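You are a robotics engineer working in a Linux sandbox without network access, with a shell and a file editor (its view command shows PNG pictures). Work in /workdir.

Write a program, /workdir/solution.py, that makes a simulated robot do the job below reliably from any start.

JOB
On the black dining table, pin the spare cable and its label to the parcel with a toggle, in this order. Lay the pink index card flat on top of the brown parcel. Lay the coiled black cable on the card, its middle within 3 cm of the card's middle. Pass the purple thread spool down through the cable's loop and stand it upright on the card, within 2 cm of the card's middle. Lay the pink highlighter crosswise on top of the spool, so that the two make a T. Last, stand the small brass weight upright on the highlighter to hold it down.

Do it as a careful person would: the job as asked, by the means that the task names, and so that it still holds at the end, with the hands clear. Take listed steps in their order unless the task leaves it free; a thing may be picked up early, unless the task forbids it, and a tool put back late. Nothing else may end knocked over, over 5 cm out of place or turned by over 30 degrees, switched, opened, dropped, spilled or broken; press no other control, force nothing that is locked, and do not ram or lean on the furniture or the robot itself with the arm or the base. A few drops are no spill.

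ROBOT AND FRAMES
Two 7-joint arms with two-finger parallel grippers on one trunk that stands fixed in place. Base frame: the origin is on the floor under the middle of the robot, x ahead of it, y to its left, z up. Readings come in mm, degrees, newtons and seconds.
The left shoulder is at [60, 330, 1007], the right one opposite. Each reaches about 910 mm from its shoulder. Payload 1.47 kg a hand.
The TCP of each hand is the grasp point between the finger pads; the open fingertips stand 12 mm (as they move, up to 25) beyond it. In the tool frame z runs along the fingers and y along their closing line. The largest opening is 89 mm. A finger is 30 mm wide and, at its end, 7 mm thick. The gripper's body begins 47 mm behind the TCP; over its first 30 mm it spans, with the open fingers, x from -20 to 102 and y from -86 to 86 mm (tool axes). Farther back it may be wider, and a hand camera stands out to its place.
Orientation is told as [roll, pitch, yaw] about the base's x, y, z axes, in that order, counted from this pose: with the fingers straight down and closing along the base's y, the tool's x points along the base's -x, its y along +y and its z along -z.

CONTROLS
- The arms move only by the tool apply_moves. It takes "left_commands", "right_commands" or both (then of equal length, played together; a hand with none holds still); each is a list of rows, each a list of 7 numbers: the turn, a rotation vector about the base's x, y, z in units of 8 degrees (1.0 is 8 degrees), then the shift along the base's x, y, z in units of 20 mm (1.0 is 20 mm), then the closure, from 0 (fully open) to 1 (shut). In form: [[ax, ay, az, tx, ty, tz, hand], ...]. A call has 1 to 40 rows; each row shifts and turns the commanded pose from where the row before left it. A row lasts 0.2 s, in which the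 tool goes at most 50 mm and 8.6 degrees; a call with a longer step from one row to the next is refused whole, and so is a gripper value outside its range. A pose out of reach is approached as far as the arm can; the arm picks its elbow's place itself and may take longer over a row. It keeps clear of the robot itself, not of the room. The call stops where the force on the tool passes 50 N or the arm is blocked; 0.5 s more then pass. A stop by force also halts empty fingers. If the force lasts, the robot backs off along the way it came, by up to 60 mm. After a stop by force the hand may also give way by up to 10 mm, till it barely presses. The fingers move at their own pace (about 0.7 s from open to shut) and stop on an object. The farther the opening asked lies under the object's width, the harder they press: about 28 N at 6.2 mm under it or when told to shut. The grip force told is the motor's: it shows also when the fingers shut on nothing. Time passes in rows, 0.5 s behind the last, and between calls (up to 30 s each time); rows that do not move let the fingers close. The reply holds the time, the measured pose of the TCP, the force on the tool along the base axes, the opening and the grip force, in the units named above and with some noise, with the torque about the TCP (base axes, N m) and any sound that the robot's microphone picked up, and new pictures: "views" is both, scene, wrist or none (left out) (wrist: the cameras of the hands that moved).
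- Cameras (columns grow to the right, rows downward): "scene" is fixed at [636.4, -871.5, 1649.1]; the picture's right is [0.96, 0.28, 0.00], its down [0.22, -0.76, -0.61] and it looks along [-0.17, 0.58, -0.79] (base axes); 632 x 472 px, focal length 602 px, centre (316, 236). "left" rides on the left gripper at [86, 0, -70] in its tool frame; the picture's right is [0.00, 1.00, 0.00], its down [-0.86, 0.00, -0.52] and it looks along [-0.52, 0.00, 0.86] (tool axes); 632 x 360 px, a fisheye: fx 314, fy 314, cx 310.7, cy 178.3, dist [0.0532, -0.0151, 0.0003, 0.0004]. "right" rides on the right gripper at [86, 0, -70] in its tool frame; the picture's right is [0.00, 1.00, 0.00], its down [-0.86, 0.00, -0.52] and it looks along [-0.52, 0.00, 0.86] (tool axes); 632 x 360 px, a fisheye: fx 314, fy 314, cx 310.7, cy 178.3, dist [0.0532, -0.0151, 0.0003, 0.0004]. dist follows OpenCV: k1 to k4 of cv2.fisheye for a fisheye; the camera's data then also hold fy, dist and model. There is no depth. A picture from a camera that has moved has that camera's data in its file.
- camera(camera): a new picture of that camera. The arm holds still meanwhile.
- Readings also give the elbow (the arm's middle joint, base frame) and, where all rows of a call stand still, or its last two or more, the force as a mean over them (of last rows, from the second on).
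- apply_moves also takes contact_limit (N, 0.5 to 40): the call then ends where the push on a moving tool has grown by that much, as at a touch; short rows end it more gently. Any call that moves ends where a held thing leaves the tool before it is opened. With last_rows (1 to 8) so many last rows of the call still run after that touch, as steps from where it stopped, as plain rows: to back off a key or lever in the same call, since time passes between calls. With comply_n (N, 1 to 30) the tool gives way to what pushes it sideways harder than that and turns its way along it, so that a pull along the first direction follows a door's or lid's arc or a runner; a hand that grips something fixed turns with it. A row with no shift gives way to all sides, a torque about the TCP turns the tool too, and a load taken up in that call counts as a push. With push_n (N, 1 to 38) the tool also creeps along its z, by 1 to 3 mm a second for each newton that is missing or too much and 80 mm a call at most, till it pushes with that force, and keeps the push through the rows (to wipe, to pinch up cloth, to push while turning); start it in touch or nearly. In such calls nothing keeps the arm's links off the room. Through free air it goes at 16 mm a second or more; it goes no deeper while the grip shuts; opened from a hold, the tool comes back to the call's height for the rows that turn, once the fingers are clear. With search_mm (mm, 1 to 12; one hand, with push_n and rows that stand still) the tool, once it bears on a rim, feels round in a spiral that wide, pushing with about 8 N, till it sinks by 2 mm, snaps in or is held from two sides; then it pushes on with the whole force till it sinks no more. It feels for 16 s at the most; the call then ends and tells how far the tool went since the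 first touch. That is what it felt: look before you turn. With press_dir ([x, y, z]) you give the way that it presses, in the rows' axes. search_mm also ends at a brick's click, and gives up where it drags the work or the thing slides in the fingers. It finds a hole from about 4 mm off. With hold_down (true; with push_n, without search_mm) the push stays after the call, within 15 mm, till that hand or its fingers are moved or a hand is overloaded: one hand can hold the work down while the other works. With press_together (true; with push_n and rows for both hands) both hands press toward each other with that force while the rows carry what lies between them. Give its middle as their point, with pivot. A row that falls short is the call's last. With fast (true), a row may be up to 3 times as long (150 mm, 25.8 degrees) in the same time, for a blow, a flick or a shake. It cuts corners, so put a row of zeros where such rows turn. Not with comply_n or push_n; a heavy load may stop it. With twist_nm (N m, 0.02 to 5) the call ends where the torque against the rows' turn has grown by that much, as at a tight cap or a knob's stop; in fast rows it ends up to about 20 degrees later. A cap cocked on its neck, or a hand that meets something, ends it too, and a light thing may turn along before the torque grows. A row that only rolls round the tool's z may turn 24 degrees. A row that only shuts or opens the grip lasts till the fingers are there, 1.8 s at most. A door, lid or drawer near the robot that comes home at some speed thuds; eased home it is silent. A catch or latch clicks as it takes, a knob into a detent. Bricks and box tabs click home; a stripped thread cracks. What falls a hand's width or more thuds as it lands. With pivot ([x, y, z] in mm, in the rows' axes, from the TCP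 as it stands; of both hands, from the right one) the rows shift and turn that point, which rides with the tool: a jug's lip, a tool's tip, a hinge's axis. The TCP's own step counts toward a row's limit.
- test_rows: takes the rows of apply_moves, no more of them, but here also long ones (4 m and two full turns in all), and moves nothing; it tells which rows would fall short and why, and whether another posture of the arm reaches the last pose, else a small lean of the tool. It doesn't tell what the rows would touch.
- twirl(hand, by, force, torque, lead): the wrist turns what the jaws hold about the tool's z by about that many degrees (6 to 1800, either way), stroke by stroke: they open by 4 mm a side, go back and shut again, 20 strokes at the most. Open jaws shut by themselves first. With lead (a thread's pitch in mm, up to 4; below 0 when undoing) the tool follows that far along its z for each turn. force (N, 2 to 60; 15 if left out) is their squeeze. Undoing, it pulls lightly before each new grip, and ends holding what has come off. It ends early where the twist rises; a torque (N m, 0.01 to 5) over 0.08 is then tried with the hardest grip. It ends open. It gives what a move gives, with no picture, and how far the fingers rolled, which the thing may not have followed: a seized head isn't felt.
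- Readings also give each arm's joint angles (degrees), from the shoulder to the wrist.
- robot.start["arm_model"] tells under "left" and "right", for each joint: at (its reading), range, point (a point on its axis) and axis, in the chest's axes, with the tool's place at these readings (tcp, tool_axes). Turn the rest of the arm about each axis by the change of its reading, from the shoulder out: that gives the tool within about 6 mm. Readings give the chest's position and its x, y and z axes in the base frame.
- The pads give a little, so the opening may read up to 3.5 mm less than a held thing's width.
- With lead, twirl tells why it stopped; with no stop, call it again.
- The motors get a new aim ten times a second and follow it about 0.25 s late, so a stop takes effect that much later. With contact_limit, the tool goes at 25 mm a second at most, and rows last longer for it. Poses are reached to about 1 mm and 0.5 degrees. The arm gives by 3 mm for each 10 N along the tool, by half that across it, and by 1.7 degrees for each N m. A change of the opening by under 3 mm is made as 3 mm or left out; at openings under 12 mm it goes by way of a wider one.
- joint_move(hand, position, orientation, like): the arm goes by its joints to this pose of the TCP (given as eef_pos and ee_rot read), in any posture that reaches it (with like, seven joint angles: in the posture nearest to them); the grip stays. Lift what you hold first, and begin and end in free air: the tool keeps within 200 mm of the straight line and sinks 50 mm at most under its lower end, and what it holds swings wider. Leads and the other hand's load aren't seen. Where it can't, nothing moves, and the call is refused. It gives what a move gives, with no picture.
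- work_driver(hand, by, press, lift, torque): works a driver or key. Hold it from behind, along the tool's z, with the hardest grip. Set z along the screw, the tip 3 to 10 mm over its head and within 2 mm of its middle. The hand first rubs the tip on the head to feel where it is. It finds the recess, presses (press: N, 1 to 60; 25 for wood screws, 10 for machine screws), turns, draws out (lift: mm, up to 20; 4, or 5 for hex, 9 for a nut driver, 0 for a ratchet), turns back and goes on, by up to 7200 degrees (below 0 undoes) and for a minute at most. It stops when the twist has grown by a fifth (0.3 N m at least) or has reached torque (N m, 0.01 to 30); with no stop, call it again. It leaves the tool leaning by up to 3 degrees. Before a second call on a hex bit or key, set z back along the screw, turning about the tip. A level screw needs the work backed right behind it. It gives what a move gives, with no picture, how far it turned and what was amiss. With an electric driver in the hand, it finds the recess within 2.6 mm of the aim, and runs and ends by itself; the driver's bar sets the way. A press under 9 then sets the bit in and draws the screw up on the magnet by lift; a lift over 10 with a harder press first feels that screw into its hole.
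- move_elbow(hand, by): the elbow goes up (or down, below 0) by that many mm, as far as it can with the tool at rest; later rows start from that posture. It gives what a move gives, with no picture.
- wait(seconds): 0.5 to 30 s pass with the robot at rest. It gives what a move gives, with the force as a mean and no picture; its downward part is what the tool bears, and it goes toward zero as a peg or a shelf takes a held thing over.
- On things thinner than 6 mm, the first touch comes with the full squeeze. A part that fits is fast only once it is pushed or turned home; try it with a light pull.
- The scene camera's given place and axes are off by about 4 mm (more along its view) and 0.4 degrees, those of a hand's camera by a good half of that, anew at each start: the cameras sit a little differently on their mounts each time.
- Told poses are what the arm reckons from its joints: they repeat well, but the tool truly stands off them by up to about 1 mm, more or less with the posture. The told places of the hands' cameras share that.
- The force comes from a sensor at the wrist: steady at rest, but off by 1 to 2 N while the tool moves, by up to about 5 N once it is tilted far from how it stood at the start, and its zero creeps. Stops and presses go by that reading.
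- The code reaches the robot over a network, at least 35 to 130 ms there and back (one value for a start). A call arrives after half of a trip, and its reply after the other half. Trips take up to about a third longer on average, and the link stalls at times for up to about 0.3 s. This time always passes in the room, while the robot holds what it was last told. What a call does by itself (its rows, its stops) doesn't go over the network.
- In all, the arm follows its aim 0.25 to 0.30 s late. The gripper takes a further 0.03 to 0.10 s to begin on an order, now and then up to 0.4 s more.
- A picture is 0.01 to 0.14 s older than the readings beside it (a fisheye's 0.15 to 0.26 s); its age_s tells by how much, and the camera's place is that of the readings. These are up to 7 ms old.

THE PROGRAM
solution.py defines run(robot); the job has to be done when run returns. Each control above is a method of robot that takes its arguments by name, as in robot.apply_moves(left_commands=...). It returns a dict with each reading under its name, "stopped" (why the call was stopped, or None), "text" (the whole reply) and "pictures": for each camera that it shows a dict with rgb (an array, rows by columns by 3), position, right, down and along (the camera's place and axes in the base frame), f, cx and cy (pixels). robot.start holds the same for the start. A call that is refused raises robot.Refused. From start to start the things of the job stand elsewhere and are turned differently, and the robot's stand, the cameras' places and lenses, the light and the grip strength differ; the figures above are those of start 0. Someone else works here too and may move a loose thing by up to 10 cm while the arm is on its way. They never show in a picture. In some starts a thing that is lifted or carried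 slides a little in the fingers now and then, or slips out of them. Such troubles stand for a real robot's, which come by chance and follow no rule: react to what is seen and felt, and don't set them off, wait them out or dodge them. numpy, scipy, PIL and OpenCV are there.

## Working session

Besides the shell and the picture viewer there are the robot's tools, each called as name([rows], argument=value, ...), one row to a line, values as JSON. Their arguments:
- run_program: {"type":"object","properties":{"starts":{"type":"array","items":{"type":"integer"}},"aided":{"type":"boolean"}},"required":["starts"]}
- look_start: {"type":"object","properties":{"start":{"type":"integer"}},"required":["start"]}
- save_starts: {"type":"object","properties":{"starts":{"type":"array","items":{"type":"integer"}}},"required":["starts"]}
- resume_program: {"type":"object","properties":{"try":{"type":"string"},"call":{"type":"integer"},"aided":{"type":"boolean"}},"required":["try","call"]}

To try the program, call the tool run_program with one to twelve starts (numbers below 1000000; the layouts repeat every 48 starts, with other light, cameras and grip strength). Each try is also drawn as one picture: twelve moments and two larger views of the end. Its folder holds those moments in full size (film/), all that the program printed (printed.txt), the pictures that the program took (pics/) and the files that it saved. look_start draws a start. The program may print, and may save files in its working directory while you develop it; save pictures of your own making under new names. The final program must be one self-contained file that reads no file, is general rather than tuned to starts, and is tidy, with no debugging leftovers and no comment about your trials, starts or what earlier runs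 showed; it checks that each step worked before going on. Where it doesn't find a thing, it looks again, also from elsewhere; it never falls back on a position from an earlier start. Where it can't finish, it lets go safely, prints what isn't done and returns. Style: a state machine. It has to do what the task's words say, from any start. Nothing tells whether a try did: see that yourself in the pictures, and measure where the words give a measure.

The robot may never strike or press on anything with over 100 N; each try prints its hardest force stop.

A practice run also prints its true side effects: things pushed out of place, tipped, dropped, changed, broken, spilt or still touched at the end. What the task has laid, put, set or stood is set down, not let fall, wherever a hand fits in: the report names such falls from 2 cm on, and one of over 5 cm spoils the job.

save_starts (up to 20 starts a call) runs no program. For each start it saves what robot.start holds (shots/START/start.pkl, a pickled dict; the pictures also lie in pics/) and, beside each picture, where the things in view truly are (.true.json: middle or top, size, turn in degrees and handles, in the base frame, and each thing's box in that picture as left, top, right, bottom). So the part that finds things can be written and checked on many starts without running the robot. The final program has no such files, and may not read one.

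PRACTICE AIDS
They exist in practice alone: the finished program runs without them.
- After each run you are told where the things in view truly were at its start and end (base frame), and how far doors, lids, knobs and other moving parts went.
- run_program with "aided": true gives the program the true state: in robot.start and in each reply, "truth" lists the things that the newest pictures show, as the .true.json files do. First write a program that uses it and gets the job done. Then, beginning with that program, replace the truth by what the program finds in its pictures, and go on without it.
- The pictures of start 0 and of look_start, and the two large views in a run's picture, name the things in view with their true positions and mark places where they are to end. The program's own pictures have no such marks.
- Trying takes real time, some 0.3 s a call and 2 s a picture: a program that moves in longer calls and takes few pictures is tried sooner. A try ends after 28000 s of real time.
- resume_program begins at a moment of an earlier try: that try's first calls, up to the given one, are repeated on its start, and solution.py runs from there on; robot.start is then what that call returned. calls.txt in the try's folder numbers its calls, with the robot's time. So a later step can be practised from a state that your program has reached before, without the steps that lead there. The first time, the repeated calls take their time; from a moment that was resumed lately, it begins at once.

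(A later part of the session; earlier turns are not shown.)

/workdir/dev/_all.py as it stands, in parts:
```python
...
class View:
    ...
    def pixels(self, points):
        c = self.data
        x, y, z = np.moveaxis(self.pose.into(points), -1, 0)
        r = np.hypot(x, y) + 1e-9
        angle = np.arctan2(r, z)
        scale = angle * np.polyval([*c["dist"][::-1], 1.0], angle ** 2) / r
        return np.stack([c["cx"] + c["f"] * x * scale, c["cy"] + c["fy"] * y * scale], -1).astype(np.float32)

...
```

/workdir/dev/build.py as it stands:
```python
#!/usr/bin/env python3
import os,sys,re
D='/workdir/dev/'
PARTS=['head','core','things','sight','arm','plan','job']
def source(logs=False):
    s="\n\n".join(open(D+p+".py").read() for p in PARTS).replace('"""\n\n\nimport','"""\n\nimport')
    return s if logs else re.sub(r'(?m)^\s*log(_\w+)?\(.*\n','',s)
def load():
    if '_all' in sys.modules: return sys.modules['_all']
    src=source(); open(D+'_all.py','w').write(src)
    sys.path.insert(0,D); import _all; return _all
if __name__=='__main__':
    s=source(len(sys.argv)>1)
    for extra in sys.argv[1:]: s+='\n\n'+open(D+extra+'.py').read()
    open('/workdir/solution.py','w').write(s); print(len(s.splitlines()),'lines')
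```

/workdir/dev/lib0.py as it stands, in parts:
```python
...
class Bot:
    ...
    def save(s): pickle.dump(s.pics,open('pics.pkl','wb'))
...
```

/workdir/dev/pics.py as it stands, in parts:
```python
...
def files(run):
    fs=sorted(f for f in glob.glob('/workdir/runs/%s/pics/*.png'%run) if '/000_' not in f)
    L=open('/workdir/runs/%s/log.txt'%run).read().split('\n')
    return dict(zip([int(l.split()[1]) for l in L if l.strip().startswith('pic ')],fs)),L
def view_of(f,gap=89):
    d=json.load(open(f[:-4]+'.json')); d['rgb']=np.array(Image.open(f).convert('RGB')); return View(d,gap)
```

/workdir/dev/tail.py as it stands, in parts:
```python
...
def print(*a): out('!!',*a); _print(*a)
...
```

```bash
cd /workdir; sed -n 1,330p dev/job.py
```

```text
# ---------------------------------------------------------------- the job

ORDER = (CARD, CABLE, SPOOL, PEN, WEIGHT)
SURVEY_ORDER = (PARCEL, CARD, MARKER, PEN, CABLE, SPOOL, WEIGHT)
ELBOW_UP = np.array([0.0, 0, 0, 90, 0, 60, 0])
SWING_ROOM = 175.0
CABLE_MIDDLE = (19.5, -2.5, 0)


class State(enum.Enum):
    (SURVEY, LOCATE, SLIDE_CARD, PINCH_CARD, LAY_CARD, GRASP, TUG, SET_DOWN, BALANCE, CHECK, RECOVER, GIVE_UP, RETREAT,
     DONE) = range(14)


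def sure_match(kind):
    return {CABLE: 0.35, LYING_SPOOL: 0.4, LYING_WEIGHT: 0.4}.get(kind, 0.55)


def stray(kind, last_seen):
    """A stand-in for a thing that has fallen, until it is found again."""
    return standing(kind, at_height(last_seen.p, TABLE_TOP), last_seen.yaw, match=0.0)


class Job:
    """The state machine: each state is a method that returns the next one."""

    def __init__(self, robot):
        self.robot, self.arms, self.scene = robot, [Arm(robot, side) for side in SIDES], None
        self.done = []              # the things that have been seen to be in their places, in order
        self.errand = CARD          # the thing that is being handled
        self.to_move = []           # things that have to go to a free place before all else, the last one first
        self.card_path = []         # where the card is going to be slid
        self.arm, self.goal = None, None
        self.pinch, self.pinched_at, self.finger_margin = None, None, 4.5
        self.pen_arm, self.pen_hold, self.trim = None, None, 0.0
        self.visits = Counter()

    def run(self):
        state = State.SURVEY
        while state is not State.DONE:
            self.visits[state, len(self.done)] += 1
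            if self.visits[state, len(self.done)] > (12 if state in (State.RECOVER, State.BALANCE) else 24):
                state = State.GIVE_UP
            try:
                log(self, state)
                state = getattr(self, state.name.lower())()
            except (Trouble, self.robot.Refused) as trouble:
                print(f"{self.errand.name}: {trouble}")
                way_out = State.GIVE_UP if isinstance(trouble, Lost) else State.RECOVER
                state = {State.GIVE_UP: State.RETREAT, State.RETREAT: State.DONE}.get(state, way_out)
        left = [kind.name for kind in ORDER if kind not in self.done]
        print("Not in place: " + ", ".join(left) if left else "All five things are in place.")

    @property
    def things(self):
        return self.scene.things

    @property
    def wanted(self):
        return ORDER[len(self.done)]

    @property
    def pile(self):
        """What is thought to be on the parcel, rightly or not, from the bottom up."""
        return [kind for kind in ORDER if kind in self.things and self.things[kind].raised]

    # Getting about

    def park(self, arm):
        if not arm.parked:
            self.go(arm, Pose([330, 1.35 * arm.chain.shoulder[1], 1060], leaning(0, CAMERA_TILT)))
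            arm.parked = True

    def travel(self, arm, goal, then=(), by_joints=False):
        for other in self.arms:
            if other is not arm:
                self.park(other)
        self.go(arm, goal, then, by_joints)

    def gets_to(self, arm, goal, then):
        """Whether an arm gets to a pose, and on through the poses `then`, without a change of its posture."""
        return arm.can_follow([*self.scene.overpass(arm, goal)[::3], goal, *then])

    def go(self, arm, goal, then=(), by_joints=False):
        """Up, across and down to a pose, in a posture from which the arm can go on through the poses `then`."""
        route = self.scene.overpass(arm, goal)
        if by_joints or arm.contorted and not arm.load or not self.gets_to(arm, goal, then):
            posture = self.scene.posture(arm, [goal, *then][-1], round(float(arm.gap)))[1]
            height = max([TABLE_TOP + PARCEL.height, *(thing.top for thing in self.things.values())]) + SWING_ROOM
            arm.move(route[0], arm.lofted(arm.pose, max(height, arm.pose.p[2])), step=30, leeway=70)
            arm.swing(arm.lofted(goal, max(height, goal.p[2])), ELBOW_UP if posture is None else posture)
            route = route[-1:]
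            if not arm.can_follow([*route, goal, *then]):
                raise Trouble(f"the {arm.side} arm cannot get there")
        for leg in (route[:1], route[1:], [goal]):
            if leg and (np.linalg.norm(leg[-1].p - arm.pose.p) > 2 or np.linalg.norm(arm.pose.turn_to(leg[-1])) > 1):
                arm.move(*leg)

    # Looking

    def look_at(self, point, turned=0.0, distance=240.0):
        found = self.scene.viewpoint([arm for arm in self.arms if not arm.load], point, distance, turned)
        if not found:
            raise Trouble("no camera can get a view of that place")
        arm, pose = found
        self.travel(arm, pose)
        return arm.look()

    def vacancy(self, kind):
        """A test of where on the table a thing of this kind could be."""
        def allowed(points):
            free = (self.scene.table.clearance(points) < -3) & (self.scene.table.depth(points) < LAMP_DEPTH + 90)
            for other, thing in self.things.items():
                if other is not kind and not thing.raised:
                    free &= thing.clearance(points) > min(kind.width / 2, 20) - 6
            return free
        return allowed

    def search_table(self, views, kinds):
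        for kind in kinds:
            self.things.pop(kind, None)
        for kind in kinds:
            finds = [search(views, guise, self.scene.table.front.out([260, 0, 0]), 560, 2.5, self.vacancy(kind))
                     for guise in guises(kind)]
            thing = max(finds, key=lambda find: find.match)
            if thing.match > 0.6 * sure_match(thing.kind):
                self.things[kind] = thing

    def refresh(self, view, kind, reach=14.0, strictness=1.0):
        """Measures a thing anew where it is thought to be; tells whether it is there."""
        known = self.things[kind]
        if known.kind is WEIGHT and known.raised:
            thing = yellow_disc(view, known)
        else:
            allowed = self.vacancy(kind) if kind is PEN and not known.raised else None  # the marker looks much like it
            thing = search([view], known.kind, known.p, reach, 1.0, allowed, known.yaw, swing=10)
        log_seen(self, thing, reach)
        if thing.match > strictness * sure_match(known.kind):
            self.things[kind] = thing
        return self.things[kind] is thing

    def whole_reach(self, kind):
        """How far around a thing to search: a long one that was moved along itself still matches in part where it was."""
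        return kind.length / 2 + 10 if kind.period == 180 and not self.things[kind].raised else 12.0

    def still_there(self, arm, kind, strictness, leeway=12.0):
        """Measures a thing that the hand is about to touch; tells whether it has stayed where it was seen."""
        before = self.things[kind].p
        seen = self.refresh(arm.look(), kind, self.whole_reach(kind), strictness)
        return seen and apart(self.things[kind].p, before) < leeway

    def seek(self, view, kind):
        """Searches for a thing around its last place, on the table and on the parcel; tells whether it is there."""
        places = [(at_height(self.things[kind].p, TABLE_TOP), 130, self.vacancy(kind))]
        if kind in ORDER and PARCEL in self.things:
            base = self.things[CARD if CARD in self.done else PARCEL]
            places.append((at_height(base.p, base.top), 70, lambda spots: base.clearance(spots) < 0))
        finds = [search([view], guise, foot, reach, 1.5, allowed) for foot, reach, allowed in places for guise in guises(kind)]
        thing = max(finds, key=lambda find: find.match - sure_match(find.kind))
        log_seen(self, thing, 130)
        if thing.match > sure_match(thing.kind):
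            self.things[kind] = thing
        return self.things[kind] is thing

    def tell_stance(self, kind):
        """Tells by views from two sides whether a thing stands or lies."""
        foot = self.things[kind].p
        views = [self.look_at(foot + UP * kind.level, turned, 200) for turned in (-35, 35)]
        upright, lying = (search(views, guise, foot, 20, 1.0) for guise in guises(kind))
        log_note(self, f"stance {upright.match:.2f} {lying.match:.2f}")
        self.things[kind] = lying if lying.match + 0.15 > upright.match else upright

    def find(self, kind):
        """Looks at a thing from close by; if it is not there, looks from other sides, and then over the whole table."""
        for attempt in range(3):
            for turned in (0, 45) if kind in self.things else ():
                view = self.look_at(self.things[kind].p + UP * kind.level, turned)
                if self.refresh(view, kind, self.whole_reach(kind)) or self.seek(view, kind):
                    for other, thing in list(self.things.items()):
                        if other is not kind and not thing.raised and apart(thing.p, self.things[kind].p) < 150:
                            self.refresh(view, other)
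                    if kind in TOPPLED and (self.things[kind].toppled or self.things[kind].match < 0.68):
                        self.tell_stance(kind)
                    return view
            if attempt < 2:
                spots = lattice([90, 260, 430], [-290, -100, 100, 290], [0]) + [40 * attempt, 30 * attempt, 0]
                self.search_table([self.look_at(spot, 30 * attempt, 330) for spot in self.scene.table.front.out(spots)], [kind])
        raise Lost(f"the {kind.name} is nowhere to be seen")

    def follow_pile(self, view):
        """Moves the whole pile to where this view shows it; returns that motion."""
        card, pile = self.things[CARD], [self.things[kind] for kind in self.pile]
        shift, match = common_shift(view, pile, 10)
        log_note(self, f"follow {match:.2f} {shift}")
        motion = Pose(shift * (match > 0.1), np.eye(3))
        if match < 0.2:
            seen = search([view], CARD, card.p, 110, 1.5, yaw=card.yaw, swing=45)
            leap = seen.pose @ card.pose.inverse()
            _, rival = common_shift(view, [Thing(thing.kind, leap @ thing.pose) for thing in pile], 3)
            log_note(self, f"follow wide {seen.match:.2f} {rival:.2f} {np.round(seen.p - card.p, 1)}")
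            if apart(seen.p, card.p) > 12 and rival > max(0.3, 2 * match):
                motion = leap
        for kind in (PARCEL, *self.pile):
            self.things[kind].pose = motion @ self.things[kind].pose
        return motion

    def study_load(self, arm, view):
        """Measures how the hand holds the cable or the spool, which have to be set down in a narrow place."""
        carried = arm.carried
        if carried.kind is CABLE:
            seen = search([view], CABLE, carried.p, 12, 0.7, yaw=carried.yaw, swing=8)
        else:
            seen = yellow_disc(view, carried)
        log_note(self, f"in hand {seen.match:.2f} {np.round(about(2, -tool_heading(arm.pose)) @ (seen.p - carried.p), 2)} {seen.yaw - carried.yaw:.1f} gap {arm.gap}")
        if seen.match > 0.8 * sure_match(carried.kind):
            arm.load.pose = arm.pose.inverse() @ seen.pose

    def miss(self, view, pen):
        """How far the pen's axis lies to the side of the hand's load."""
        sideways = self.arm.sideways
        centred = pen.pose + sideways * ((self.arm.carried.p - pen.p) @ sideways)
        return pen_offset(view, centred) * np.sign(centred.R[:, 1] @ sideways)

    # Where things belong

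    def in_place(self, kind):
        thing, card = self.things[kind], self.things[CARD]
        if kind is CARD:
            return apart(thing.p, self.things[PARCEL].p) < 20
        if kind is CABLE:
            return apart(thing.pose.out(CABLE_MIDDLE), card.p) < 26 and apart(thing.p, card.p) < 16
        if kind is SPOOL:
            return not thing.toppled and apart(thing.p, card.p) < 17 and apart(thing.p, self.things[CABLE].p) < 14
        support, leeway = (self.things[SPOOL], 12) if kind is PEN else (self.things[PEN], 20)
        return bool(self.pen_arm) and apart(thing.p, support.p) < leeway and abs(thing.p[2] - support.top) < 8

    def next_errand(self):
        """The thing to handle next: one that lies wrongly on the pile, one that has to be moved first, or the wanted one."""
        if self.pile != self.done:
            return self.pile[-1]
        early = (kind for kind in ORDER[1:]
                 if not self.done and kind in self.things and hemmed_in(self.scene, self.arms, kind))
        return self.to_move[-1] if self.to_move else next(early, self.wanted)

    def pile_goals(self, arm, load):
        """Where the thing that is wanted next may go on the pile."""
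        card = self.things[CARD]
        if load.kind is CABLE:
            waiting = np.reshape([self.things[kind].p for kind in ORDER[2:] if kind in self.things], (-1, 3))
            return [(cost + 15 * abs(goal.R[:, 0] @ card.pose.R[:, 1])
                     + np.maximum(60 - Thing(CABLE, goal).clearance(waiting), 0).sum(), goal + goal.R[:, 0] * -6)
                    for cost, goal in facing(arm, load, at_height(card.p, card.top))]
        if load.kind is SPOOL:
            loop = self.things[CABLE].p
            middle = card.p + (loop - card.p) * min(1, 12 / (apart(card.p, loop) + 1e-6))
            return facing(arm, load, at_height(middle, card.top))
        spool = self.things[SPOOL]
        if load.kind is PEN:
            weight = self.things.get(WEIGHT)
            relay = 60 * bool(weight and apart(weight.p, arm.chain.shoulder) > 800)
            return [(2 * cost + relay, goal) for cost, goal in facing(arm, load, at_height(spool.p, spool.top))]
        pen, hold = self.things[PEN], load.pose.inverse()
        tool = min((pen.pose @ Pose(np.zeros(3), about(2, turn)) @ self.pen_hold for turn in (0, 180)),
                   key=lambda pose: abs(wrap(tool_heading(pose) - arm.bearing(pen.p))))
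        goal = Pose(pen.pose.out([pen.pose.into(spool.p)[0] / 2, 0, PEN.height]),
                    about(2, tool_heading(tool) - tool_heading(hold)))
        return [(np.linalg.norm((goal @ hold).turn_to(tool)), goal)] if arm is self.pen_arm else []

    def table_goals(self, arm, load):
        """Free places on the table that both arms reach."""
        spots = self.scene.free_spots(self.errand, [Thing(CARD, pose) for pose in self.card_path])
        costs = np.max([np.linalg.norm(spots - other.chain.shoulder, axis=1) for other in self.arms], 0) / 2
        return [(costs[i] + cost, goal) for i in np.argsort(costs)[:4]
                for cost, goal in facing(arm, load, spots[i], range(-60, 61, 30))
                if self.scene.room(goal @ load.pose.inverse(), GRIPS[load.kind].opening, guises(self.errand)) > 8]

    def choose_goal(self, arm, goals):
        """Takes the first of these goals that spares the load a swing high through the air."""
        hold = arm.load.pose.inverse()
        self.goal = next((goal for goal in goals[:8]
                          if self.gets_to(arm, goal @ hold + UP * HOVER, [goal @ hold, goal @ hold + UP * 50])), goals[0])

    def let_go(self, arm):
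        """Opens the hand where it is, and draws it up clear of the thing."""
        thing, grip = arm.carried, GRIPS[arm.load.kind]
        self.things[self.errand] = standing(thing.kind, at_height(thing.p, self.goal.p[2]), thing.yaw)
        arm.load = None
        arm.set_gap(grip.release)
        if self.errand in (PEN, WEIGHT):
            arm.set_gap(grip.opening)
        arm.move(arm.aim + UP * (thing.kind.height + 10), step=8)

    def put_down(self, arm):
        """Sets the hand's load on a free place of the table."""
        goals = [goal for _, goal in ranked_goals(self.scene, arm, arm.load, self.table_goals)]
        if not goals:
            raise Trouble("there is no free place for it on the table")
        self.choose_goal(arm, goals)
        return self.set_down()

    # The states

    def survey(self):
        views = []
        for arm in self.arms if self.visits[State.SURVEY, 0] % 2 else self.arms[::-1]:
            arm.set_gap(OPEN)
            arm.swing(with_camera_at(np.array([400, arm.chain.shoulder[1], 1200]), 0, 22), ELBOW_UP)
            views.append(arm.look())
        self.scene = Scene(Table(views))
        near_rim = np.array([self.scene.table.front.p[0], 0, TABLE_TOP])
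        for arm in self.arms:
            side = np.sign(arm.chain.shoulder[1])
            for eye, lean in (([150, 250 * side, 400], 31), ([350, 190 * side, 320], 40)):
                arm.move(with_camera_at(near_rim + eye, 0, lean))
                views.append(arm.look())
            self.park(arm)
        self.scene.table = Table(views)
        self.search_table(views, SURVEY_ORDER)
        log_survey(self)
        self.find(PARCEL)
        return State.LOCATE

    def locate(self):
        self.errand = self.next_errand()
        view = self.find(self.errand)
        if self.errand is not CARD:
            return State.GRASP
        if self.things[CARD].raised:
            return State.SLIDE_CARD
        self.scene.table.refine(view, self.things[CARD])
```

```bash
cd /workdir; sed -n 330,620p dev/job.py; cat dev/tail.py
```

```text
        self.scene.table.refine(view, self.things[CARD])
        found = CardPlanner(self.scene, self.arms, self.finger_margin).pinch_here()
        if not found:
            return State.SLIDE_CARD
        self.arm, self.pinch = found
        return State.PINCH_CARD

    def slide_card(self):
        card = self.things[CARD]
        if card.raised:
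            end = Pose(at_height(self.things[PARCEL].p, card.p[2]), card.pose.R)
        else:
            end, blockers, self.card_path = CardPlanner(self.scene, self.arms, self.finger_margin).slide()
            if blockers:
                self.to_move.append(blockers[0])
                return State.LOCATE
        found = plan_slide(self.scene, self.arms, card, end)
        if not found:
            raise Trouble("neither hand can slide it from there")
        arm, hold = found
        start, shift, turn = card.pose @ hold, end.p - card.p, card.pose.turn_to(end)[2]
        # The card lags a little behind the fingers.
        finish = Pose(end.p + shift * min(0.15, 0.04 + 3.5 / (np.linalg.norm(shift) + 1e-6)),
                      about(2, np.clip(turn / 4, -6, 6)) @ end.R) @ hold
        arm.set_gap(SLIDE_GAP)
        self.travel(arm, start + UP * 30, [start, finish])
        arm.move(start + UP * 7, step=8)
        if not self.still_there(arm, CARD, strictness=0.4):
            return State.LOCATE
        over = arm.feel_down(start, limit=2)
        if over is None or over > 5:
            raise Trouble("the fingers did not come down on it")
        log_note(self, f"slide from {np.round(card.p)} {card.yaw:.0f} to {np.round(end.p)} {heading_of(end.R[:, 0]):.0f} over {over:.1f} lean {np.degrees(np.arccos(-start.R[2, 2])):.0f} h {tool_heading(start):.0f} {arm.side}")
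        stopped = arm.drag(finish, SLIDE_PUSH)
        self.things[CARD] = Thing(CARD, Pose(at_height((arm.pose @ hold.inverse()).p, end.p[2]), end.R))
        if stopped:
            raise Trouble(f"the slide was stopped: {stopped}")
        return State.CHECK if card.raised else State.LOCATE

    def pinch_card(self):
        arm, grip = self.arm, GRIPS[CARD]
        self.pinched_at = above, before, pose = self.pinch.approach(self.things[CARD].pose)
        log_note(self, f"{arm.side} {self.pinch}")
        arm.set_gap(grip.opening)
        self.travel(arm, above, [before, pose], by_joints=True)
        if not self.still_there(arm, CARD, strictness=0.5, leeway=22):
            return State.LOCATE
        arm.move(before, step=20)
        arm.settle(before)
        stopped = arm.play(pose, step=4, contact_limit=3)
        if not stopped:
            arm.set_gap(grip.squeeze)
        log_note(self, f"gap {arm.gap} {stopped}")
        if not arm.holds(grip):
            self.finger_margin = min(self.finger_margin + 5 * bool(stopped), 20)
            arm.set_gap(grip.opening)
            arm.move(before, above, step=20)
            raise Trouble("the fingers did not get hold of its side")
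        arm.load, self.card_path = Thing(CARD, self.pinch.hold.inverse()), []
        del self.things[CARD]
        arm.move(arm.aim + UP * 30, step=8)
        return State.LAY_CARD

    def lay_card(self):
        arm, parcel, hover = self.arm, self.things[PARCEL], UP * 2 * HOVER
        layings = [(self.pinch.laying(on_parcel, parcel, pitch), on_parcel, pitch)
                   for _, on_parcel, pitch in plan_layings(self.scene, arm, self.pinch)]
        if not layings:
            raise Trouble("the parcel is out of this hand's reach")
        path, on_parcel, pitch = next((laying for laying in layings if self.gets_to(arm, laying[0][0] + hover, laying[0])), layings[0])
        self.travel(arm, path[0] + hover, path)
        view = arm.look()
        arm.check_hold()
        seen = search([view], silhouette(view, parcel), parcel.p, 110, 1.5, yaw=parcel.yaw, swing=40)
        log_seen(self, Thing(PARCEL, seen.pose, seen.match), 110)
        if seen.match < 0.28:
            self.find(PARCEL)
            return State.LAY_CARD
        self.things[PARCEL] = Thing(PARCEL, seen.pose)
        if apart(seen.p, parcel.p) > 10 or abs(wrap(seen.yaw - parcel.yaw)) > 10:
            return State.LAY_CARD
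        path = self.pinch.laying(on_parcel, self.things[PARCEL], pitch)
        arm.move(path[0] + hover, step=10)
        over = arm.feel_down(path[0], beyond=3)
        log_note(self, f"over {over} gap {arm.gap} turn {heading_of(on_parcel.R[:, 0]):.0f} pitch {pitch}")
        arm.load, self.things[CARD] = None, Thing(CARD, seen.pose @ on_parcel)
        arm.set_gap(GRIPS[CARD].release)
        arm.move(*path[1:], step=5)
        arm.move(path[-1] + UP * 40, step=15)
        return State.CHECK

    def grasp(self):
        kind, thing = self.errand, self.things[self.errand]
        carry = None
        if thing.toppled:
            carry = plan_carry(self.scene, self.arms, thing, self.table_goals, righting_holds)
        elif kind is self.wanted:
            carry = plan_carry(self.scene, self.arms, thing, self.pile_goals)
        carry = carry or plan_carry(self.scene, self.arms, thing, self.table_goals)
        if not carry:
            return State.TUG
        arm, grip, above = carry.arm, GRIPS[thing.kind], UP * (thing.kind.height + 11)
        self.arm, self.goal, pose = arm, carry.goals[0], thing.pose @ carry.hold
        arm.set_gap(grip.opening)
        self.travel(arm, pose + above, [pose])
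        wary = kind is PEN and not thing.raised and self.visits[State.GRASP, len(self.done)] < 4
        if not thing.toppled:
            if not self.still_there(arm, kind, strictness=1.05 if wary else 0.6):
                return State.LOCATE
            pose = Pose(self.things[kind].p, self.things[kind].pose.R if kind.period else thing.pose.R) @ carry.hold
        arm.settle(pose + above)
        arm.reach_down(pose)
        arm.set_gap(grip.squeeze)
        log_note(self, f"gap {arm.gap} err {np.round(arm.pose.p - pose.p, 1)} lean {np.degrees(np.arccos(-pose.R[2, 2])):.0f} heading {tool_heading(pose):.0f} {arm.side} to {np.round(self.goal.p)}")
        if not arm.holds(grip):
            raise Trouble("the fingers did not shut on it")
        if wary and not self.still_there(arm, kind, strictness=0.4):
            raise Trouble("the fingers did not shut on its middle")
        arm.load = Thing(carry.load.kind, carry.load.pose + (pose.p[2] - arm.pose.p[2]) * arm.pose.R[2])
        self.to_move = [other for other in self.to_move if other is not kind]
        del self.things[kind]
        if kind is PEN:
            self.pen_arm = None
        arm.move(arm.aim + UP * 20, step=8)
        self.choose_goal(arm, carry.goals)
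        return State.SET_DOWN

    def tug(self):
        """Drags a thing into the open by whatever part of it the fingers get at."""
        kind, thing = self.errand, self.things[self.errand]
        found = not thing.raised and plan_tug(self.scene, self.arms, thing)
        if not found:
            bare = Scene(self.scene.table, [other for name, other in self.things.items() if name not in self.done[1:]])
            if thing.raised or len(self.done) < 2 or not can_get_at(bare, self.arms, thing):
                raise Trouble("neither hand can take it where it lies")
            self.to_move += [kind, self.done[-1]]  # the pile is taken down until a hand fits in beside it
            return State.LOCATE
        arm, gap, pose, shift = found
        above = UP * (thing.kind.height + 11)
        log_note(self, f"tug {arm.side} gap {gap} heading {tool_heading(pose):.0f} lean {np.degrees(np.arccos(-pose.R[2, 2])):.0f} {np.round(shift)}")
        arm.set_gap(gap)
        self.travel(arm, pose + above, [pose, pose + shift])
        arm.settle(pose + above)
        arm.reach_down(pose)
        arm.set_gap(GRIPS[thing.kind].squeeze)
        arm.move(pose + UP * 2, pose + UP * 2 + shift, pose + shift, step=6)
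        thing.pose += shift
        arm.set_gap(gap)
        arm.move(arm.aim + above, step=8)
        return State.LOCATE

    def set_down(self):
        arm, kind = self.arm, self.errand
        on_pile = Thing(kind, self.goal).raised
        pose = self.goal @ arm.load.pose.inverse()
        self.travel(arm, pose + UP * HOVER, [pose + UP * 50, pose])
        log_held(self, arm)
        if on_pile:
            view = arm.look()
            arm.check_hold()
            aimed_at, self.goal = self.goal.p, self.follow_pile(view) @ self.goal
            if apart(aimed_at, self.goal.p) > 12:
                return State.SET_DOWN
            if kind in (CABLE, SPOOL):
                self.study_load(arm, view)
            if kind is WEIGHT:
                self.goal += arm.sideways * ((arm.carried.p - self.goal.p) @ arm.sideways + self.miss(view, self.things[PEN]))
            pose = self.goal @ arm.load.pose.inverse()
        arm.settle(pose + UP * HOVER)
        if on_pile and kind is WEIGHT:
            arm.feel_down(pose + UP * 3, beyond=0)
            return State.BALANCE
        over = arm.feel_down(pose)
        log_note(self, f"over {over} err {np.round(about(2, -tool_heading(pose)) @ (arm.pose.p - pose.p), 2)}")
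        arm.check_hold()
        if on_pile and (over is None or over > 11):
            raise Trouble("it does not come to rest at the right height")
        arm.steady()
        if on_pile and kind is PEN:
            # The pads centre the pen, so what it seems to be off is the camera's error.
            arm.camera_error += self.miss(arm.look(), arm.carried)
            self.pen_arm, self.pen_hold, self.trim = arm, arm.load.pose.inverse(), 0.0
            log_note(self, f"camera error {arm.camera_error:.2f}")
        self.let_go(arm)
        return State.CHECK

    def balance(self):
        """Brings the weight right over the pen's axis and eases the grip; if it then leans, takes hold of it again."""
        arm, grip, pen = self.arm, GRIPS[WEIGHT], self.things[PEN]
        arm.move(arm.aim + UP * 2.5, step=2)
        log_note(self, f"lifted miss {self.miss(arm.look(), pen):.2f} true {true_miss(arm)}")
        arm.land_aside(self.goal @ arm.load.pose.inverse(), self.miss(arm.look(), pen) + self.trim)
        view = arm.look()
        arm.check_hold()
        log_note(self, f"miss {self.miss(view, pen):.2f} true {true_miss(arm)}")
        if abs(self.miss(view, pen) + self.trim) > 0.8:
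            return State.BALANCE
        for gap in (grip.width + 4, grip.release):
            arm.set_gap(gap)
            arm.rest(1.5)
            before, view = view, arm.look()
            lean = knob_motion(before, view, arm.carried)
            if lean is not None:
                log_note(self, f"lean {lean @ arm.sideways:.2f}")
                self.trim -= 0.4 * np.sign(lean @ arm.sideways)
                arm.set_gap(grip.squeeze)
                arm.check_hold()
                return State.BALANCE
        self.let_go(arm)
        return State.CHECK

    def check(self):
        """Looks at the pile, and counts as done what is seen to be in its place, from the bottom up."""
        for kind in self.pile[::-1]:
            for turned in (0, 40):
                view = self.look_at(self.things[kind].p + UP * kind.level, turned, 210)
                if CARD in self.done and CARD in self.pile:
                    self.follow_pile(view)
                if self.refresh(view, kind, 25, strictness=0.8):
                    break
            else:
                print(f"{kind.name}: it is not where it was put")
                self.things[kind] = stray(kind, self.things[kind])
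                continue
            for lower in self.pile[:-1]:
                strictness = 1.2 if lower is SPOOL else 0.6
                if not self.refresh(view, lower, 3, strictness):
                    self.refresh(view, lower, 20, strictness)
            break
        self.done = self.rightly_placed()
        for kind in ORDER:
            if kind in self.things and not self.things[kind].match:
                self.find(kind)
        self.done = self.rightly_placed()
        log_check(self)
        return State.LOCATE if len(self.done) < len(ORDER) else State.RETREAT

    def rightly_placed(self):
        pairs = itertools.takewhile(lambda pair: pair[0] is pair[1] and self.in_place(pair[0]), zip(ORDER, self.pile))
        return [kind for kind, _ in pairs]

    def recover(self):
        """Frees the hands: what they still hold goes on the table, what they have lost is looked for below them."""
        if not self.scene or PARCEL not in self.things:
            return State.SURVEY
        for arm in self.arms:
            arm.rest(1.0)
            if arm.load and not arm.holds(GRIPS[arm.load.kind]):
                lost, arm.load = arm.carried, None
                arrived = self.errand is not CARD and apart(lost.p, self.goal.p) < 15
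                self.things[self.errand] = Thing(lost.kind, self.goal) if arrived else stray(self.errand, lost)
            if not arm.load and not arm.parked and arm.gap < GRIPS[self.errand].opening - 3:
                arm.set_gap(GRIPS[self.errand].opening)
        if self.arm and self.arm.load:
            return State.LAY_CARD if self.errand is CARD else self.put_down(self.arm)
        return State.CHECK

    def give_up(self):
        """Puts back on the table what a hand still holds."""
        arm = self.arm
        if arm and arm.load and self.errand is CARD:
            above, before, pose = self.pinched_at
            self.travel(arm, pose + UP * 30, [pose, before, above])
            arm.move(pose, step=5)
            arm.load = None
            arm.set_gap(GRIPS[CARD].release)
            arm.move(before, above, step=10)
        elif arm and arm.load:
            self.put_down(arm)
        return State.RETREAT

    def retreat(self):
        """Draws the arms back; a hand that could not be freed lets go where it gets to bear on something."""
        for arm in self.arms if self.scene else ():
            if arm.load:
                arm.play(Pose(at_height(arm.pose.p, TABLE_TOP), arm.pose.R), step=4, contact_limit=2)
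                arm.load = None
            if arm.gap < GRIPS[self.errand].opening - 3:
                arm.set_gap(GRIPS[self.errand].opening)
            self.park(arm)
        return State.DONE


def run(robot):
    Job(robot).run()
# ---- development only
NAMES={'index card':CARD,'small parcel':PARCEL,'coiled cable':CABLE,'thread spool':SPOOL,'highlighter':PEN,'brass weight':WEIGHT}
TRUTH={}; CLOCK=[0]; CALLS=[0]; LOG=[]; JOB=[]
def out(*a):
    LOG.append(' '.join(str(x) for x in a)); open('log.txt','a').write(LOG[-1]+'\n')
class Spy:
    def __init__(s,r): s.r=r; s.start=r.start; s.Refused=r.Refused; s.see(r.start)
    def see(s,o):
        CLOCK[0]=o.get('clock',CLOCK[0])
        for t in o.get('truth') or []:
            if t['name'] in NAMES:
                k=NAMES[t['name']]; old=TRUTH.get(k); TRUTH[k]=t
                if old and (np.abs(np.subtract(old['centre'],t['centre'])).max()>(1.5 if not (JOB and any(a.load and a.load.kind is k for a in JOB[0].arms)) else 1e9) or abs(old['tilt']-t['tilt'])>2): out('      T',t['name'],t['centre'],'yaw',t['yaw'],'tilt',t['tilt'],t['foot_top_z'])
        if o.get('stopped') and 'as much as was asked' not in str(o['stopped']): out('      stop:',o['stopped'])
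        for l in str(o.get('text','')).split('\n'):
            if 'sound' in l.lower() or 'microphone' in l.lower(): out('      ',l[:200])
        return o
    def __getattr__(s,n):
        def f(**k):
            CALLS[0]+=1; o=getattr(s.r,n)(**k)
            if n=='test_rows' and 'fall short' in o['text']: out('      test:',o['text'][:260].replace('\n',' '))
            if n=='joint_move': out('      swing to',o[k['hand']+'_joint angles'])
            if n=='camera': out('      pic',CALLS[0],k['camera'])
            return s.see(o)
        return f
def true_p(k):
    t=TRUTH[k]; p=np.array(t['centre'],float)
    return p-about(2,t['yaw'])@[19.5,-2.5,0] if k is CABLE else p
def log(job,state): JOB[:]=[job]; out('%s %s  t=%.0f call %d'%(state.name,job.errand.name,CLOCK[0],CALLS[0]))
def log_note(job,text): out('   ',text)
def log_seen(job,th,reach):
    e=''
    if th.kind in TRUTH and th.match>0.2: e='err %s %.1f'%(np.round((th.p-true_p(th.kind))[:2],1),wrap(th.yaw-TRUTH[th.kind]['yaw'],th.kind.period) if th.kind.period else 0)
    out('    seen',th.kind.name,'r%d'%reach,'m%.2f'%th.match,np.round(th.p),'%.0f'%th.yaw,e)
def true_miss(arm):
    if PEN not in TRUTH or WEIGHT not in TRUTH: return ''
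    return '%.1f'%(np.subtract(TRUTH[PEN]['centre'],TRUTH[WEIGHT]['centre'])@arm.sideways)
def log_held(job,arm):
    k=job.errand
    if k in TRUTH and arm.load.kind is k:
        o=arm.robot.camera(camera=arm.side); t=TRUTH[k]; c=arm.carried
        out('    held off',np.round(about(2,-tool_heading(arm.pose))@(at_height(true_p(k),t['foot_top_z'][0])-c.p),1),'tilt',t['tilt'])
def log_survey(job):
    out('    survey',' '.join('%s %.2f/%s'%(k.name.split()[-1][:5],t.match,'%.0f'%apart(t.p,true_p(k)) if k in TRUTH else '?') for k,t in job.things.items()))
def log_check(job):
    txt=''
    if CARD in TRUTH and PARCEL in TRUTH:
        c=np.array(TRUTH[CARD]['centre'],float); txt='card-parcel %.0f'%apart(c,TRUTH[PARCEL]['centre'])
        for k in job.pile[1:]:
            if k in TRUTH: txt+=' %s %.0f'%(k.name[:5],apart(c,TRUTH[k]['centre']))
    out('    done',len(job.done),txt)
_print=print
def print(*a): out('!!',*a); _print(*a)
def run(robot):
    import time; t0=time.process_time()
    try: Job(Spy(robot)).run()
    except Exception:
        import traceback; out(traceback.format_exc()); raise
    out('end t=%.0f calls %d cpu %.0f'%(CLOCK[0],CALLS[0],time.process_time()-t0))
```

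```bash
cd /workdir; tail -90 runs/041_start124/log.txt | cut -c1-170; ls runs/041_start124 runs/041_start124/film
```

```text
LOCATE spool  t=284 call 178
      pic 182 right
    seen highlighter r73 m0.85 [538.  98. 740.] 71 err [1.2 1.8] -0.6
    seen weight r14 m0.82 [458.  15. 740.] -8 err [1.3 2.3] 0.0
GRASP highlighter  t=289 call 182
      pic 188 right
    seen highlighter r73 m0.84 [536.  95. 740.] 72 err [-0.6 -1.3] -0.5
    gap 15.6 err [ 0.3  0.5 -0.7] lean 31 heading 72 right to [820. -68. 817.]
      pic 193 right
    seen highlighter r73 m0.41 [538.  96. 740.] 73 err [ 0.7 -0.4] 0.8
SET_DOWN highlighter  t=302 call 195
      pic 199 right
    held off [ 0.7  0.7 -0.5] tilt 1
      pic 201 right
    follow 0.17 [0. 0. 0.]
    follow wide 0.39 0.17 [-0.4 -0.   0. ]
    over -0.5000033436675722 err [ 0.37  0.8  -0.5 ]
      pic 206 right
    camera error -0.83
CHECK highlighter  t=322 call 209
      pic 213 right
    follow 0.43 [1. 0. 0.]
    seen highlighter r25 m0.62 [823. -65. 817.] 19 err [ 1.7 -0.2] 0.3
    seen index card r3 m0.55 [821. -71. 775.] -85 err [1.6 0.5] -0.6
    seen cable r3 m0.42 [821. -67. 777.] -102 err [1.1 0.9] -1.4
    seen spool r3 m0.27 [820. -68. 777.] -11 err [ 2.  -0.2] 0.0
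    seen spool r20 m0.30 [819. -76. 777.] -11 err [ 1.  -8.2] 0.0
    done 4 card-parcel 2 cable 17 spool 3 highl 6
LOCATE highlighter  t=325 call 213
      pic 217 right
    seen weight r12 m0.82 [458.  13. 740.] -8 err [1.2 0.3] 0.0
GRASP weight  t=330 call 217
      pic 223 right
    seen weight r12 m0.85 [458.  13. 740.] -8 err [0.8 0.3] 0.0
    gap 19.4 err [-0.3  0.5  0.6] lean 31 heading 37 right to [821. -66. 834.]
SET_DOWN weight  t=341 call 227
      T brass weight [824.0, -11.0, 750.0] yaw -38.0 tilt 90 [738.0, 761.0]
      stop: stopped in row 12 (right hand): the held thing left the tool; the commanded pose is now the measured one
!! weight: the right arm was stopped: stopped in row 12 (right hand): the held thing left the tool; the commanded pose is now the measured one
RECOVER weight  t=346 call 230
CHECK weight  t=350 call 233
      pic 238 right
    follow 0.45 [ 0. -1.  0.]
    seen highlighter r25 m0.56 [823. -66. 817.] 19 err [ 1.7 -0.7] 0.3
    seen index card r3 m0.57 [820. -71. 775.] -85 err [1.5 0.1] -0.5
    seen cable r3 m0.44 [822. -68. 777.] -103 err [1.6 0.4] -1.7
    seen spool r3 m0.28 [820. -69. 777.] -11 err [ 1.  -0.7] 0.0
    seen spool r20 m0.29 [818. -77. 777.] -11 err [-0.7 -8.9] 0.0
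      pic 242 right
    seen weight r12 m0.23 [773. -46. 740.] -24 err [-57.1 -30.2] 0.0
    seen weight on its side r130 m0.35 [ 827. -163.  740.] -18 
      pic 246 right
    seen weight r12 m0.24 [773. -45. 740.] -24 err [-57.4 -29.4] 0.0
    seen weight on its side r130 m0.33 [ 822. -161.  740.] -7 
      pic 250 right
      pic 254 right
      pic 258 right
      pic 262 right
      pic 266 right
      swing to [15.8, 29.2, 0.6, 79.7, -0.5, 46.0, 0.3]
      pic 272 right
      pic 276 right
      pic 280 right
      pic 284 right
      pic 288 right
      pic 292 right
      pic 298 left
      pic 304 right
    seen weight r12 m0.10 [ 967. -372.  740.] 0 
    seen weight on its side r130 m0.29 [ 843. -102.  777.] -168 
      pic 308 right
    seen weight r12 m0.07 [ 952. -361.  740.] 0 
    seen weight on its side r130 m0.26 [ 820. -132.  777.] 109 
      pic 312 right
      pic 316 right
      pic 320 right
      pic 324 right
      pic 328 right
      pic 332 right
      pic 336 right
      pic 340 right
      pic 346 left
      pic 350 left
      pic 354 left
      pic 358 left
!! weight: the weight is nowhere to be seen
GIVE_UP weight  t=492 call 358
RETREAT weight  t=492 call 358
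!! Not in place: weight
end t=498 calls 361 cpu 23
runs/041_start124:
calls.txt
film
film.png
log.txt
pics
printed.txt
solution.py

runs/041_start124/film:
00_0s.png
01_23s.png
02_50s.png
03_73s.png
04_102s.png
05_133s.png
06_167s.png
07_212s.png
08_268s.png
09_333s.png
10_413s.png
11_498s.png
```

```bash
cd /workdir; grep -n -A70 "GRASP spool" runs/041_start126/log.txt | cut -c1-170 | head -150
```

```text
97:GRASP spool  t=209 call 146
98-      pic 152 right
99-    seen spool r12 m0.91 [674. -56. 740.] 0 err [-0.3 -1.9] 0.0
100-    gap 30.0 err [-0.3 -0.1 -0.3] lean 31 heading 30 right to [ 718. -196.  777.]
101-SET_DOWN spool  t=221 call 157
102-      T thread spool [742.0, -135.0, 754.0] yaw -69.0 tilt 90 [734.0, 775.0]
103-      stop: stopped in row 5 (right hand): the held thing left the tool; the commanded pose is now the measured one
104-!! spool: the right arm was stopped: stopped in row 5 (right hand): the held thing left the tool; the commanded pose is now the measured one
105-RECOVER spool  t=224 call 160
106-CHECK spool  t=228 call 163
107-      pic 167 right
108-    follow 0.68 [0. 0. 0.]
109-    seen cable r25 m0.58 [ 715. -196.  777.] -107 err [-3.9 -1.7] 0.7
110-    seen index card r3 m0.79 [ 715. -201.  775.] -5 err [-1.6 -0.9] 0.2
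111-      pic 171 right
112-    seen spool r12 m0.04 [ 724. -175.  740.] -16 
113-    seen spool on its side r130 m0.45 [ 743. -135.  740.] 20 
114-    seen parcel r14 m0.16 [ 711. -199.  740.] -5 
115-      pic 175 right
116-      pic 179 right
117-    stance 0.16 0.50
118-    done 2 card-parcel 6 cable 13
119-LOCATE spool  t=239 call 179
120-      pic 184 right
121-    seen spool on its side r12 m0.56 [ 740. -136.  740.] 22 
122-    seen parcel r14 m0.15 [ 720. -200.  740.] -5 
123-      pic 189 right
124-      pic 193 right
125-    stance 0.16 0.52
126:GRASP spool  t=248 call 193
127-TUG spool  t=248 call 193
128-    tug right gap 58 heading 82 lean 10 [-35.  61.   0.]
129-      T thread spool [740.0, -135.0, 754.0] yaw -70.0 tilt 90 [734.0, 775.0]
130-      T thread spool [705.0, -74.0, 754.0] yaw -70.0 tilt 90 [734.0, 775.0]
131-LOCATE spool  t=264 call 202
132-      pic 206 right
133-    seen spool on its side r12 m0.67 [703. -75. 740.] 21 
134-    seen parcel r14 m0.19 [ 721. -191.  740.] -5 
135-    seen highlighter r14 m0.34 [575. -29. 740.] 15 err [-2.4 -1.9] -1.0
136-      pic 211 right
137-      pic 215 right
138-    stance 0.12 0.65
139:GRASP spool  t=272 call 215
140-    gap 30.0 err [-0.1  0.7  0.3] lean 28 heading 200 right to [500.  32. 740.]
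141-SET_DOWN spool  t=285 call 222
142-      T thread spool [500.0, 33.0, 793.0] yaw 102.0 tilt 179 [773.0, 814.0]
143-      pic 227 right
144-    held off [ 0.1  0.4 -1.6] tilt 179
145-    over 1.544472695578861 err [0.47 0.55 1.54]
146-CHECK spool  t=302 call 232
147-      swing to [10.6, 9.4, 0.9, 115.2, 0.0, 30.4, -0.3]
148-      pic 238 right
149-    follow 0.69 [0. 0. 0.]
150-    seen cable r25 m0.59 [ 718. -196.  777.] -109 err [-1.5 -1.4] -1.1
151-    seen index card r3 m0.79 [ 715. -201.  775.] -5 err [-1.5 -0.9] 0.2
152-    done 2 card-parcel 6 cable 13
153-LOCATE spool  t=309 call 238
154-      pic 242 right
155-    seen spool r12 m0.92 [500.  33. 740.] 39 err [-0.2 -1.3] 0.0
156-    seen highlighter r14 m0.90 [578. -28. 740.] 16 err [ 1.4 -1. ] -0.4
157:GRASP spool  t=313 call 242
158-      pic 248 right
159-    seen spool r12 m0.90 [500.  32. 740.] 39 err [ 0.3 -1.5] 0.0
160-    gap 29.6 err [-0.5 -0.1 -0.1] lean 31 heading 39 right to [ 718. -196.  777.]
161-SET_DOWN spool  t=325 call 253
162-      pic 258 right
163-    held off [2.  0.4 0.3] tilt 180
164-      pic 260 right
165-    follow 0.35 [0. 0. 0.]
166-    in hand 0.81 [ 0.78 -1.18  0.  ] 0.0 gap 29.1
167-    over 0.18722478151005362 err [0.9  0.09 0.19]
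168-CHECK spool  t=344 call 266
169-      pic 270 right
170-    follow 0.74 [0. 0. 0.]
171-    seen spool r25 m0.88 [ 720. -195.  777.] 11 err [-0.5 -1.2] 0.0
172-    seen index card r3 m0.79 [ 715. -201.  775.] -5 err [-1.5 -0.9] 0.3
173-    seen cable r3 m0.57 [ 714. -196.  777.] -106 err [-5.8 -1.7] 1.9
174-    done 3 card-parcel 6 cable 13 spool 7
175-LOCATE spool  t=346 call 270
176-      pic 274 right
177-    seen highlighter r73 m0.90 [577. -28. 740.] 16 err [ 0.2 -1.3] -0.3
178-GRASP highlighter  t=350 call 274
179-      pic 280 right
180-    seen highlighter r73 m0.85 [575. -29. 740.] 16 err [-2.1 -2.1] -0.4
181-    gap 15.9 err [ 0.6 -0.2 -0.1] lean 31 heading 16 right to [ 720. -195.  817.]
182-      pic 285 right
183-    seen highlighter r73 m0.38 [577. -30. 740.] 16 err [-0.2 -2.4] 0.4
184-SET_DOWN highlighter  t=361 call 287
185-      pic 291 right
186-    held off [ 1.6 -0.2 -0.7] tilt 1
187-      pic 293 right
188-    follow 0.10 [0. 0. 0.]
189-    follow wide 0.30 0.08 [28.6 -0.7  0. ]
190-    over -0.10000148029689626 err [ 0.51 -0.   -0.1 ]
191-      pic 300 right
192-    camera error 1.97
193-CHECK highlighter  t=382 call 303
194-      pic 307 right
195-    follow 0.41 [0. 1. 0.]
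196-    seen highlighter r25 m0.65 [ 721. -194.  817.] 13 err [-1.   0.1] -0.3
197-    seen index card r3 m0.70 [ 715. -199.  775.] -5 err [-2.2  0.9] 0.3
198-    seen cable r3 m0.40 [ 716. -194.  777.] -109 err [-3.  -0.1] -0.6
199-    seen spool r3 m0.04 [ 723. -195.  777.] 11 
200-    seen spool r20 m0.21 [ 723. -203.  777.] 11 err [ 2.8 -9.5] 0.0
201-    done 4 card-parcel 6 cable 13 spool 7 highl 8
202-LOCATE highlighter  t=384 call 307
203-      pic 311 right
204-    seen weight r12 m0.82 [ 720. -425.  740.] 0 err [-1.2  1. ] 0.0
205-GRASP weight  t=388 call 311
206-      pic 317 right
207-    seen weight r12 m0.77 [ 721. -425.  740.] 0 err [-0.   0.7] 0.0
208-    gap 19.2 err [ 0.2 -0.3 -0.1] lean 31 heading -15 right to [ 720. -194.  834.]
209-SET_DOWN weight  t=399 call 322
210-      pic 326 right
211-    held off [ 0.   0.4 -0.3] tilt 0
212-      pic 328 right
213-    follow 0.17 [0. 0. 0.]
214-    follow wide 0.29 0.09 [26.9 -2.3  0. ]
215-BALANCE weight  t=410 call 331
216-      pic 334 right
217-    lifted miss -0.13 true 0.4
218-      pic 336 right
219-    hop -> -0.09 aim-pose -0.09
220-      pic 342 right
221-    miss 0.02 true 0.2
222-      pic 346 right
223-    same 0.95 [-0.25  0.  ]
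224-      pic 350 right
225-    same 0.98 [0. 0.]
226-CHECK weight  t=435 call 353
227-      pic 357 right
```

```bash
cd /workdir; cat dev/pics.py; cat > dev/z3.py <<'E'
import sys; sys.path.insert(0,'dev')
from pics import *
from PIL import Image
f,L=files('runs/041_start126')
print(sorted(f))
ims=[]
for c,p in ((145,[674,-55,780]),(146,[674,-55,780]),(152,[674,-55,780]),(242,[500,33,780]),(248,[500,33,780]),(206,[705,-74,754]),(211,[705,-74,754]),(215,[705,-74,754])):
    if c not in f: continue
    v=view_of(f[c],89); u=v.pixels(np.array([p],float))[0].astype(int)
    im=v.rgb[max(0,u[1]-60):u[1]+60,max(0,u[0]-60):u[0]+60].astype(np.uint8)
    ims.append(cv2.resize(im,(360,360),interpolation=cv2.INTER_CUBIC))
while len(ims)<8: ims.append(ims[0]*0)
Image.fromarray(np.vstack([np.hstack(ims[:4]),np.hstack(ims[4:8])])).save('/tmp/z.png')
E
python3 dev/z3.py
```

```text
import sys,glob,json,re; sys.path.insert(0,'/workdir/dev')
import build; A=build.load(); globals().update({k:v for k,v in vars(A).items() if not k.startswith('__')})
from PIL import Image
def files(run):
    fs=sorted(f for f in glob.glob('/workdir/runs/%s/pics/*.png'%run) if '/000_' not in f)
    L=open('/workdir/runs/%s/log.txt'%run).read().split('\n')
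    return dict(zip([int(l.split()[1]) for l in L if l.strip().startswith('pic ')],fs)),L
def view_of(f,gap=89):
    d=json.load(open(f[:-4]+'.json')); d['rgb']=np.array(Image.open(f).convert('RGB')); return View(d,gap)Traceback (most recent call last):
  File "/workdir/dev/z3.py", line 4, in <module>
    f,L=files('runs/041_start126')
        ~~~~~^^^^^^^^^^^^^^^^^^^^^
  File "/workdir/dev/pics.py", line 6, in files
    L=open('/workdir/runs/%s/log.txt'%run).read().split('\n')
      ~~~~^^^^^^^^^^^^^^^^^^^^^^^^^^^^^^^^
FileNotFoundError: [Errno 2] No such file or directory: '/workdir/runs/runs/041_start126/log.txt'
```

View /tmp/z.png

```text
The path /tmp/z.png does not exist. Please provide a valid path.
```

```bash
cd /workdir; sed -i "s#files('runs/041_start126')#files('041_start126')#" dev/z3.py; python3 dev/z3.py
```

```text
[4, 8, 11, 14, 19, 22, 28, 32, 39, 48, 55, 65, 77, 81, 90, 105, 109, 113, 121, 130, 132, 142, 146, 152, 167, 171, 175, 179, 184, 189, 193, 206, 211, 215, 227, 238, 242, 248, 258, 260, 270, 274, 280, 285, 291, 293, 300, 307, 311, 317, 326, 328, 334, 336, 342, 346, 350, 357]
```

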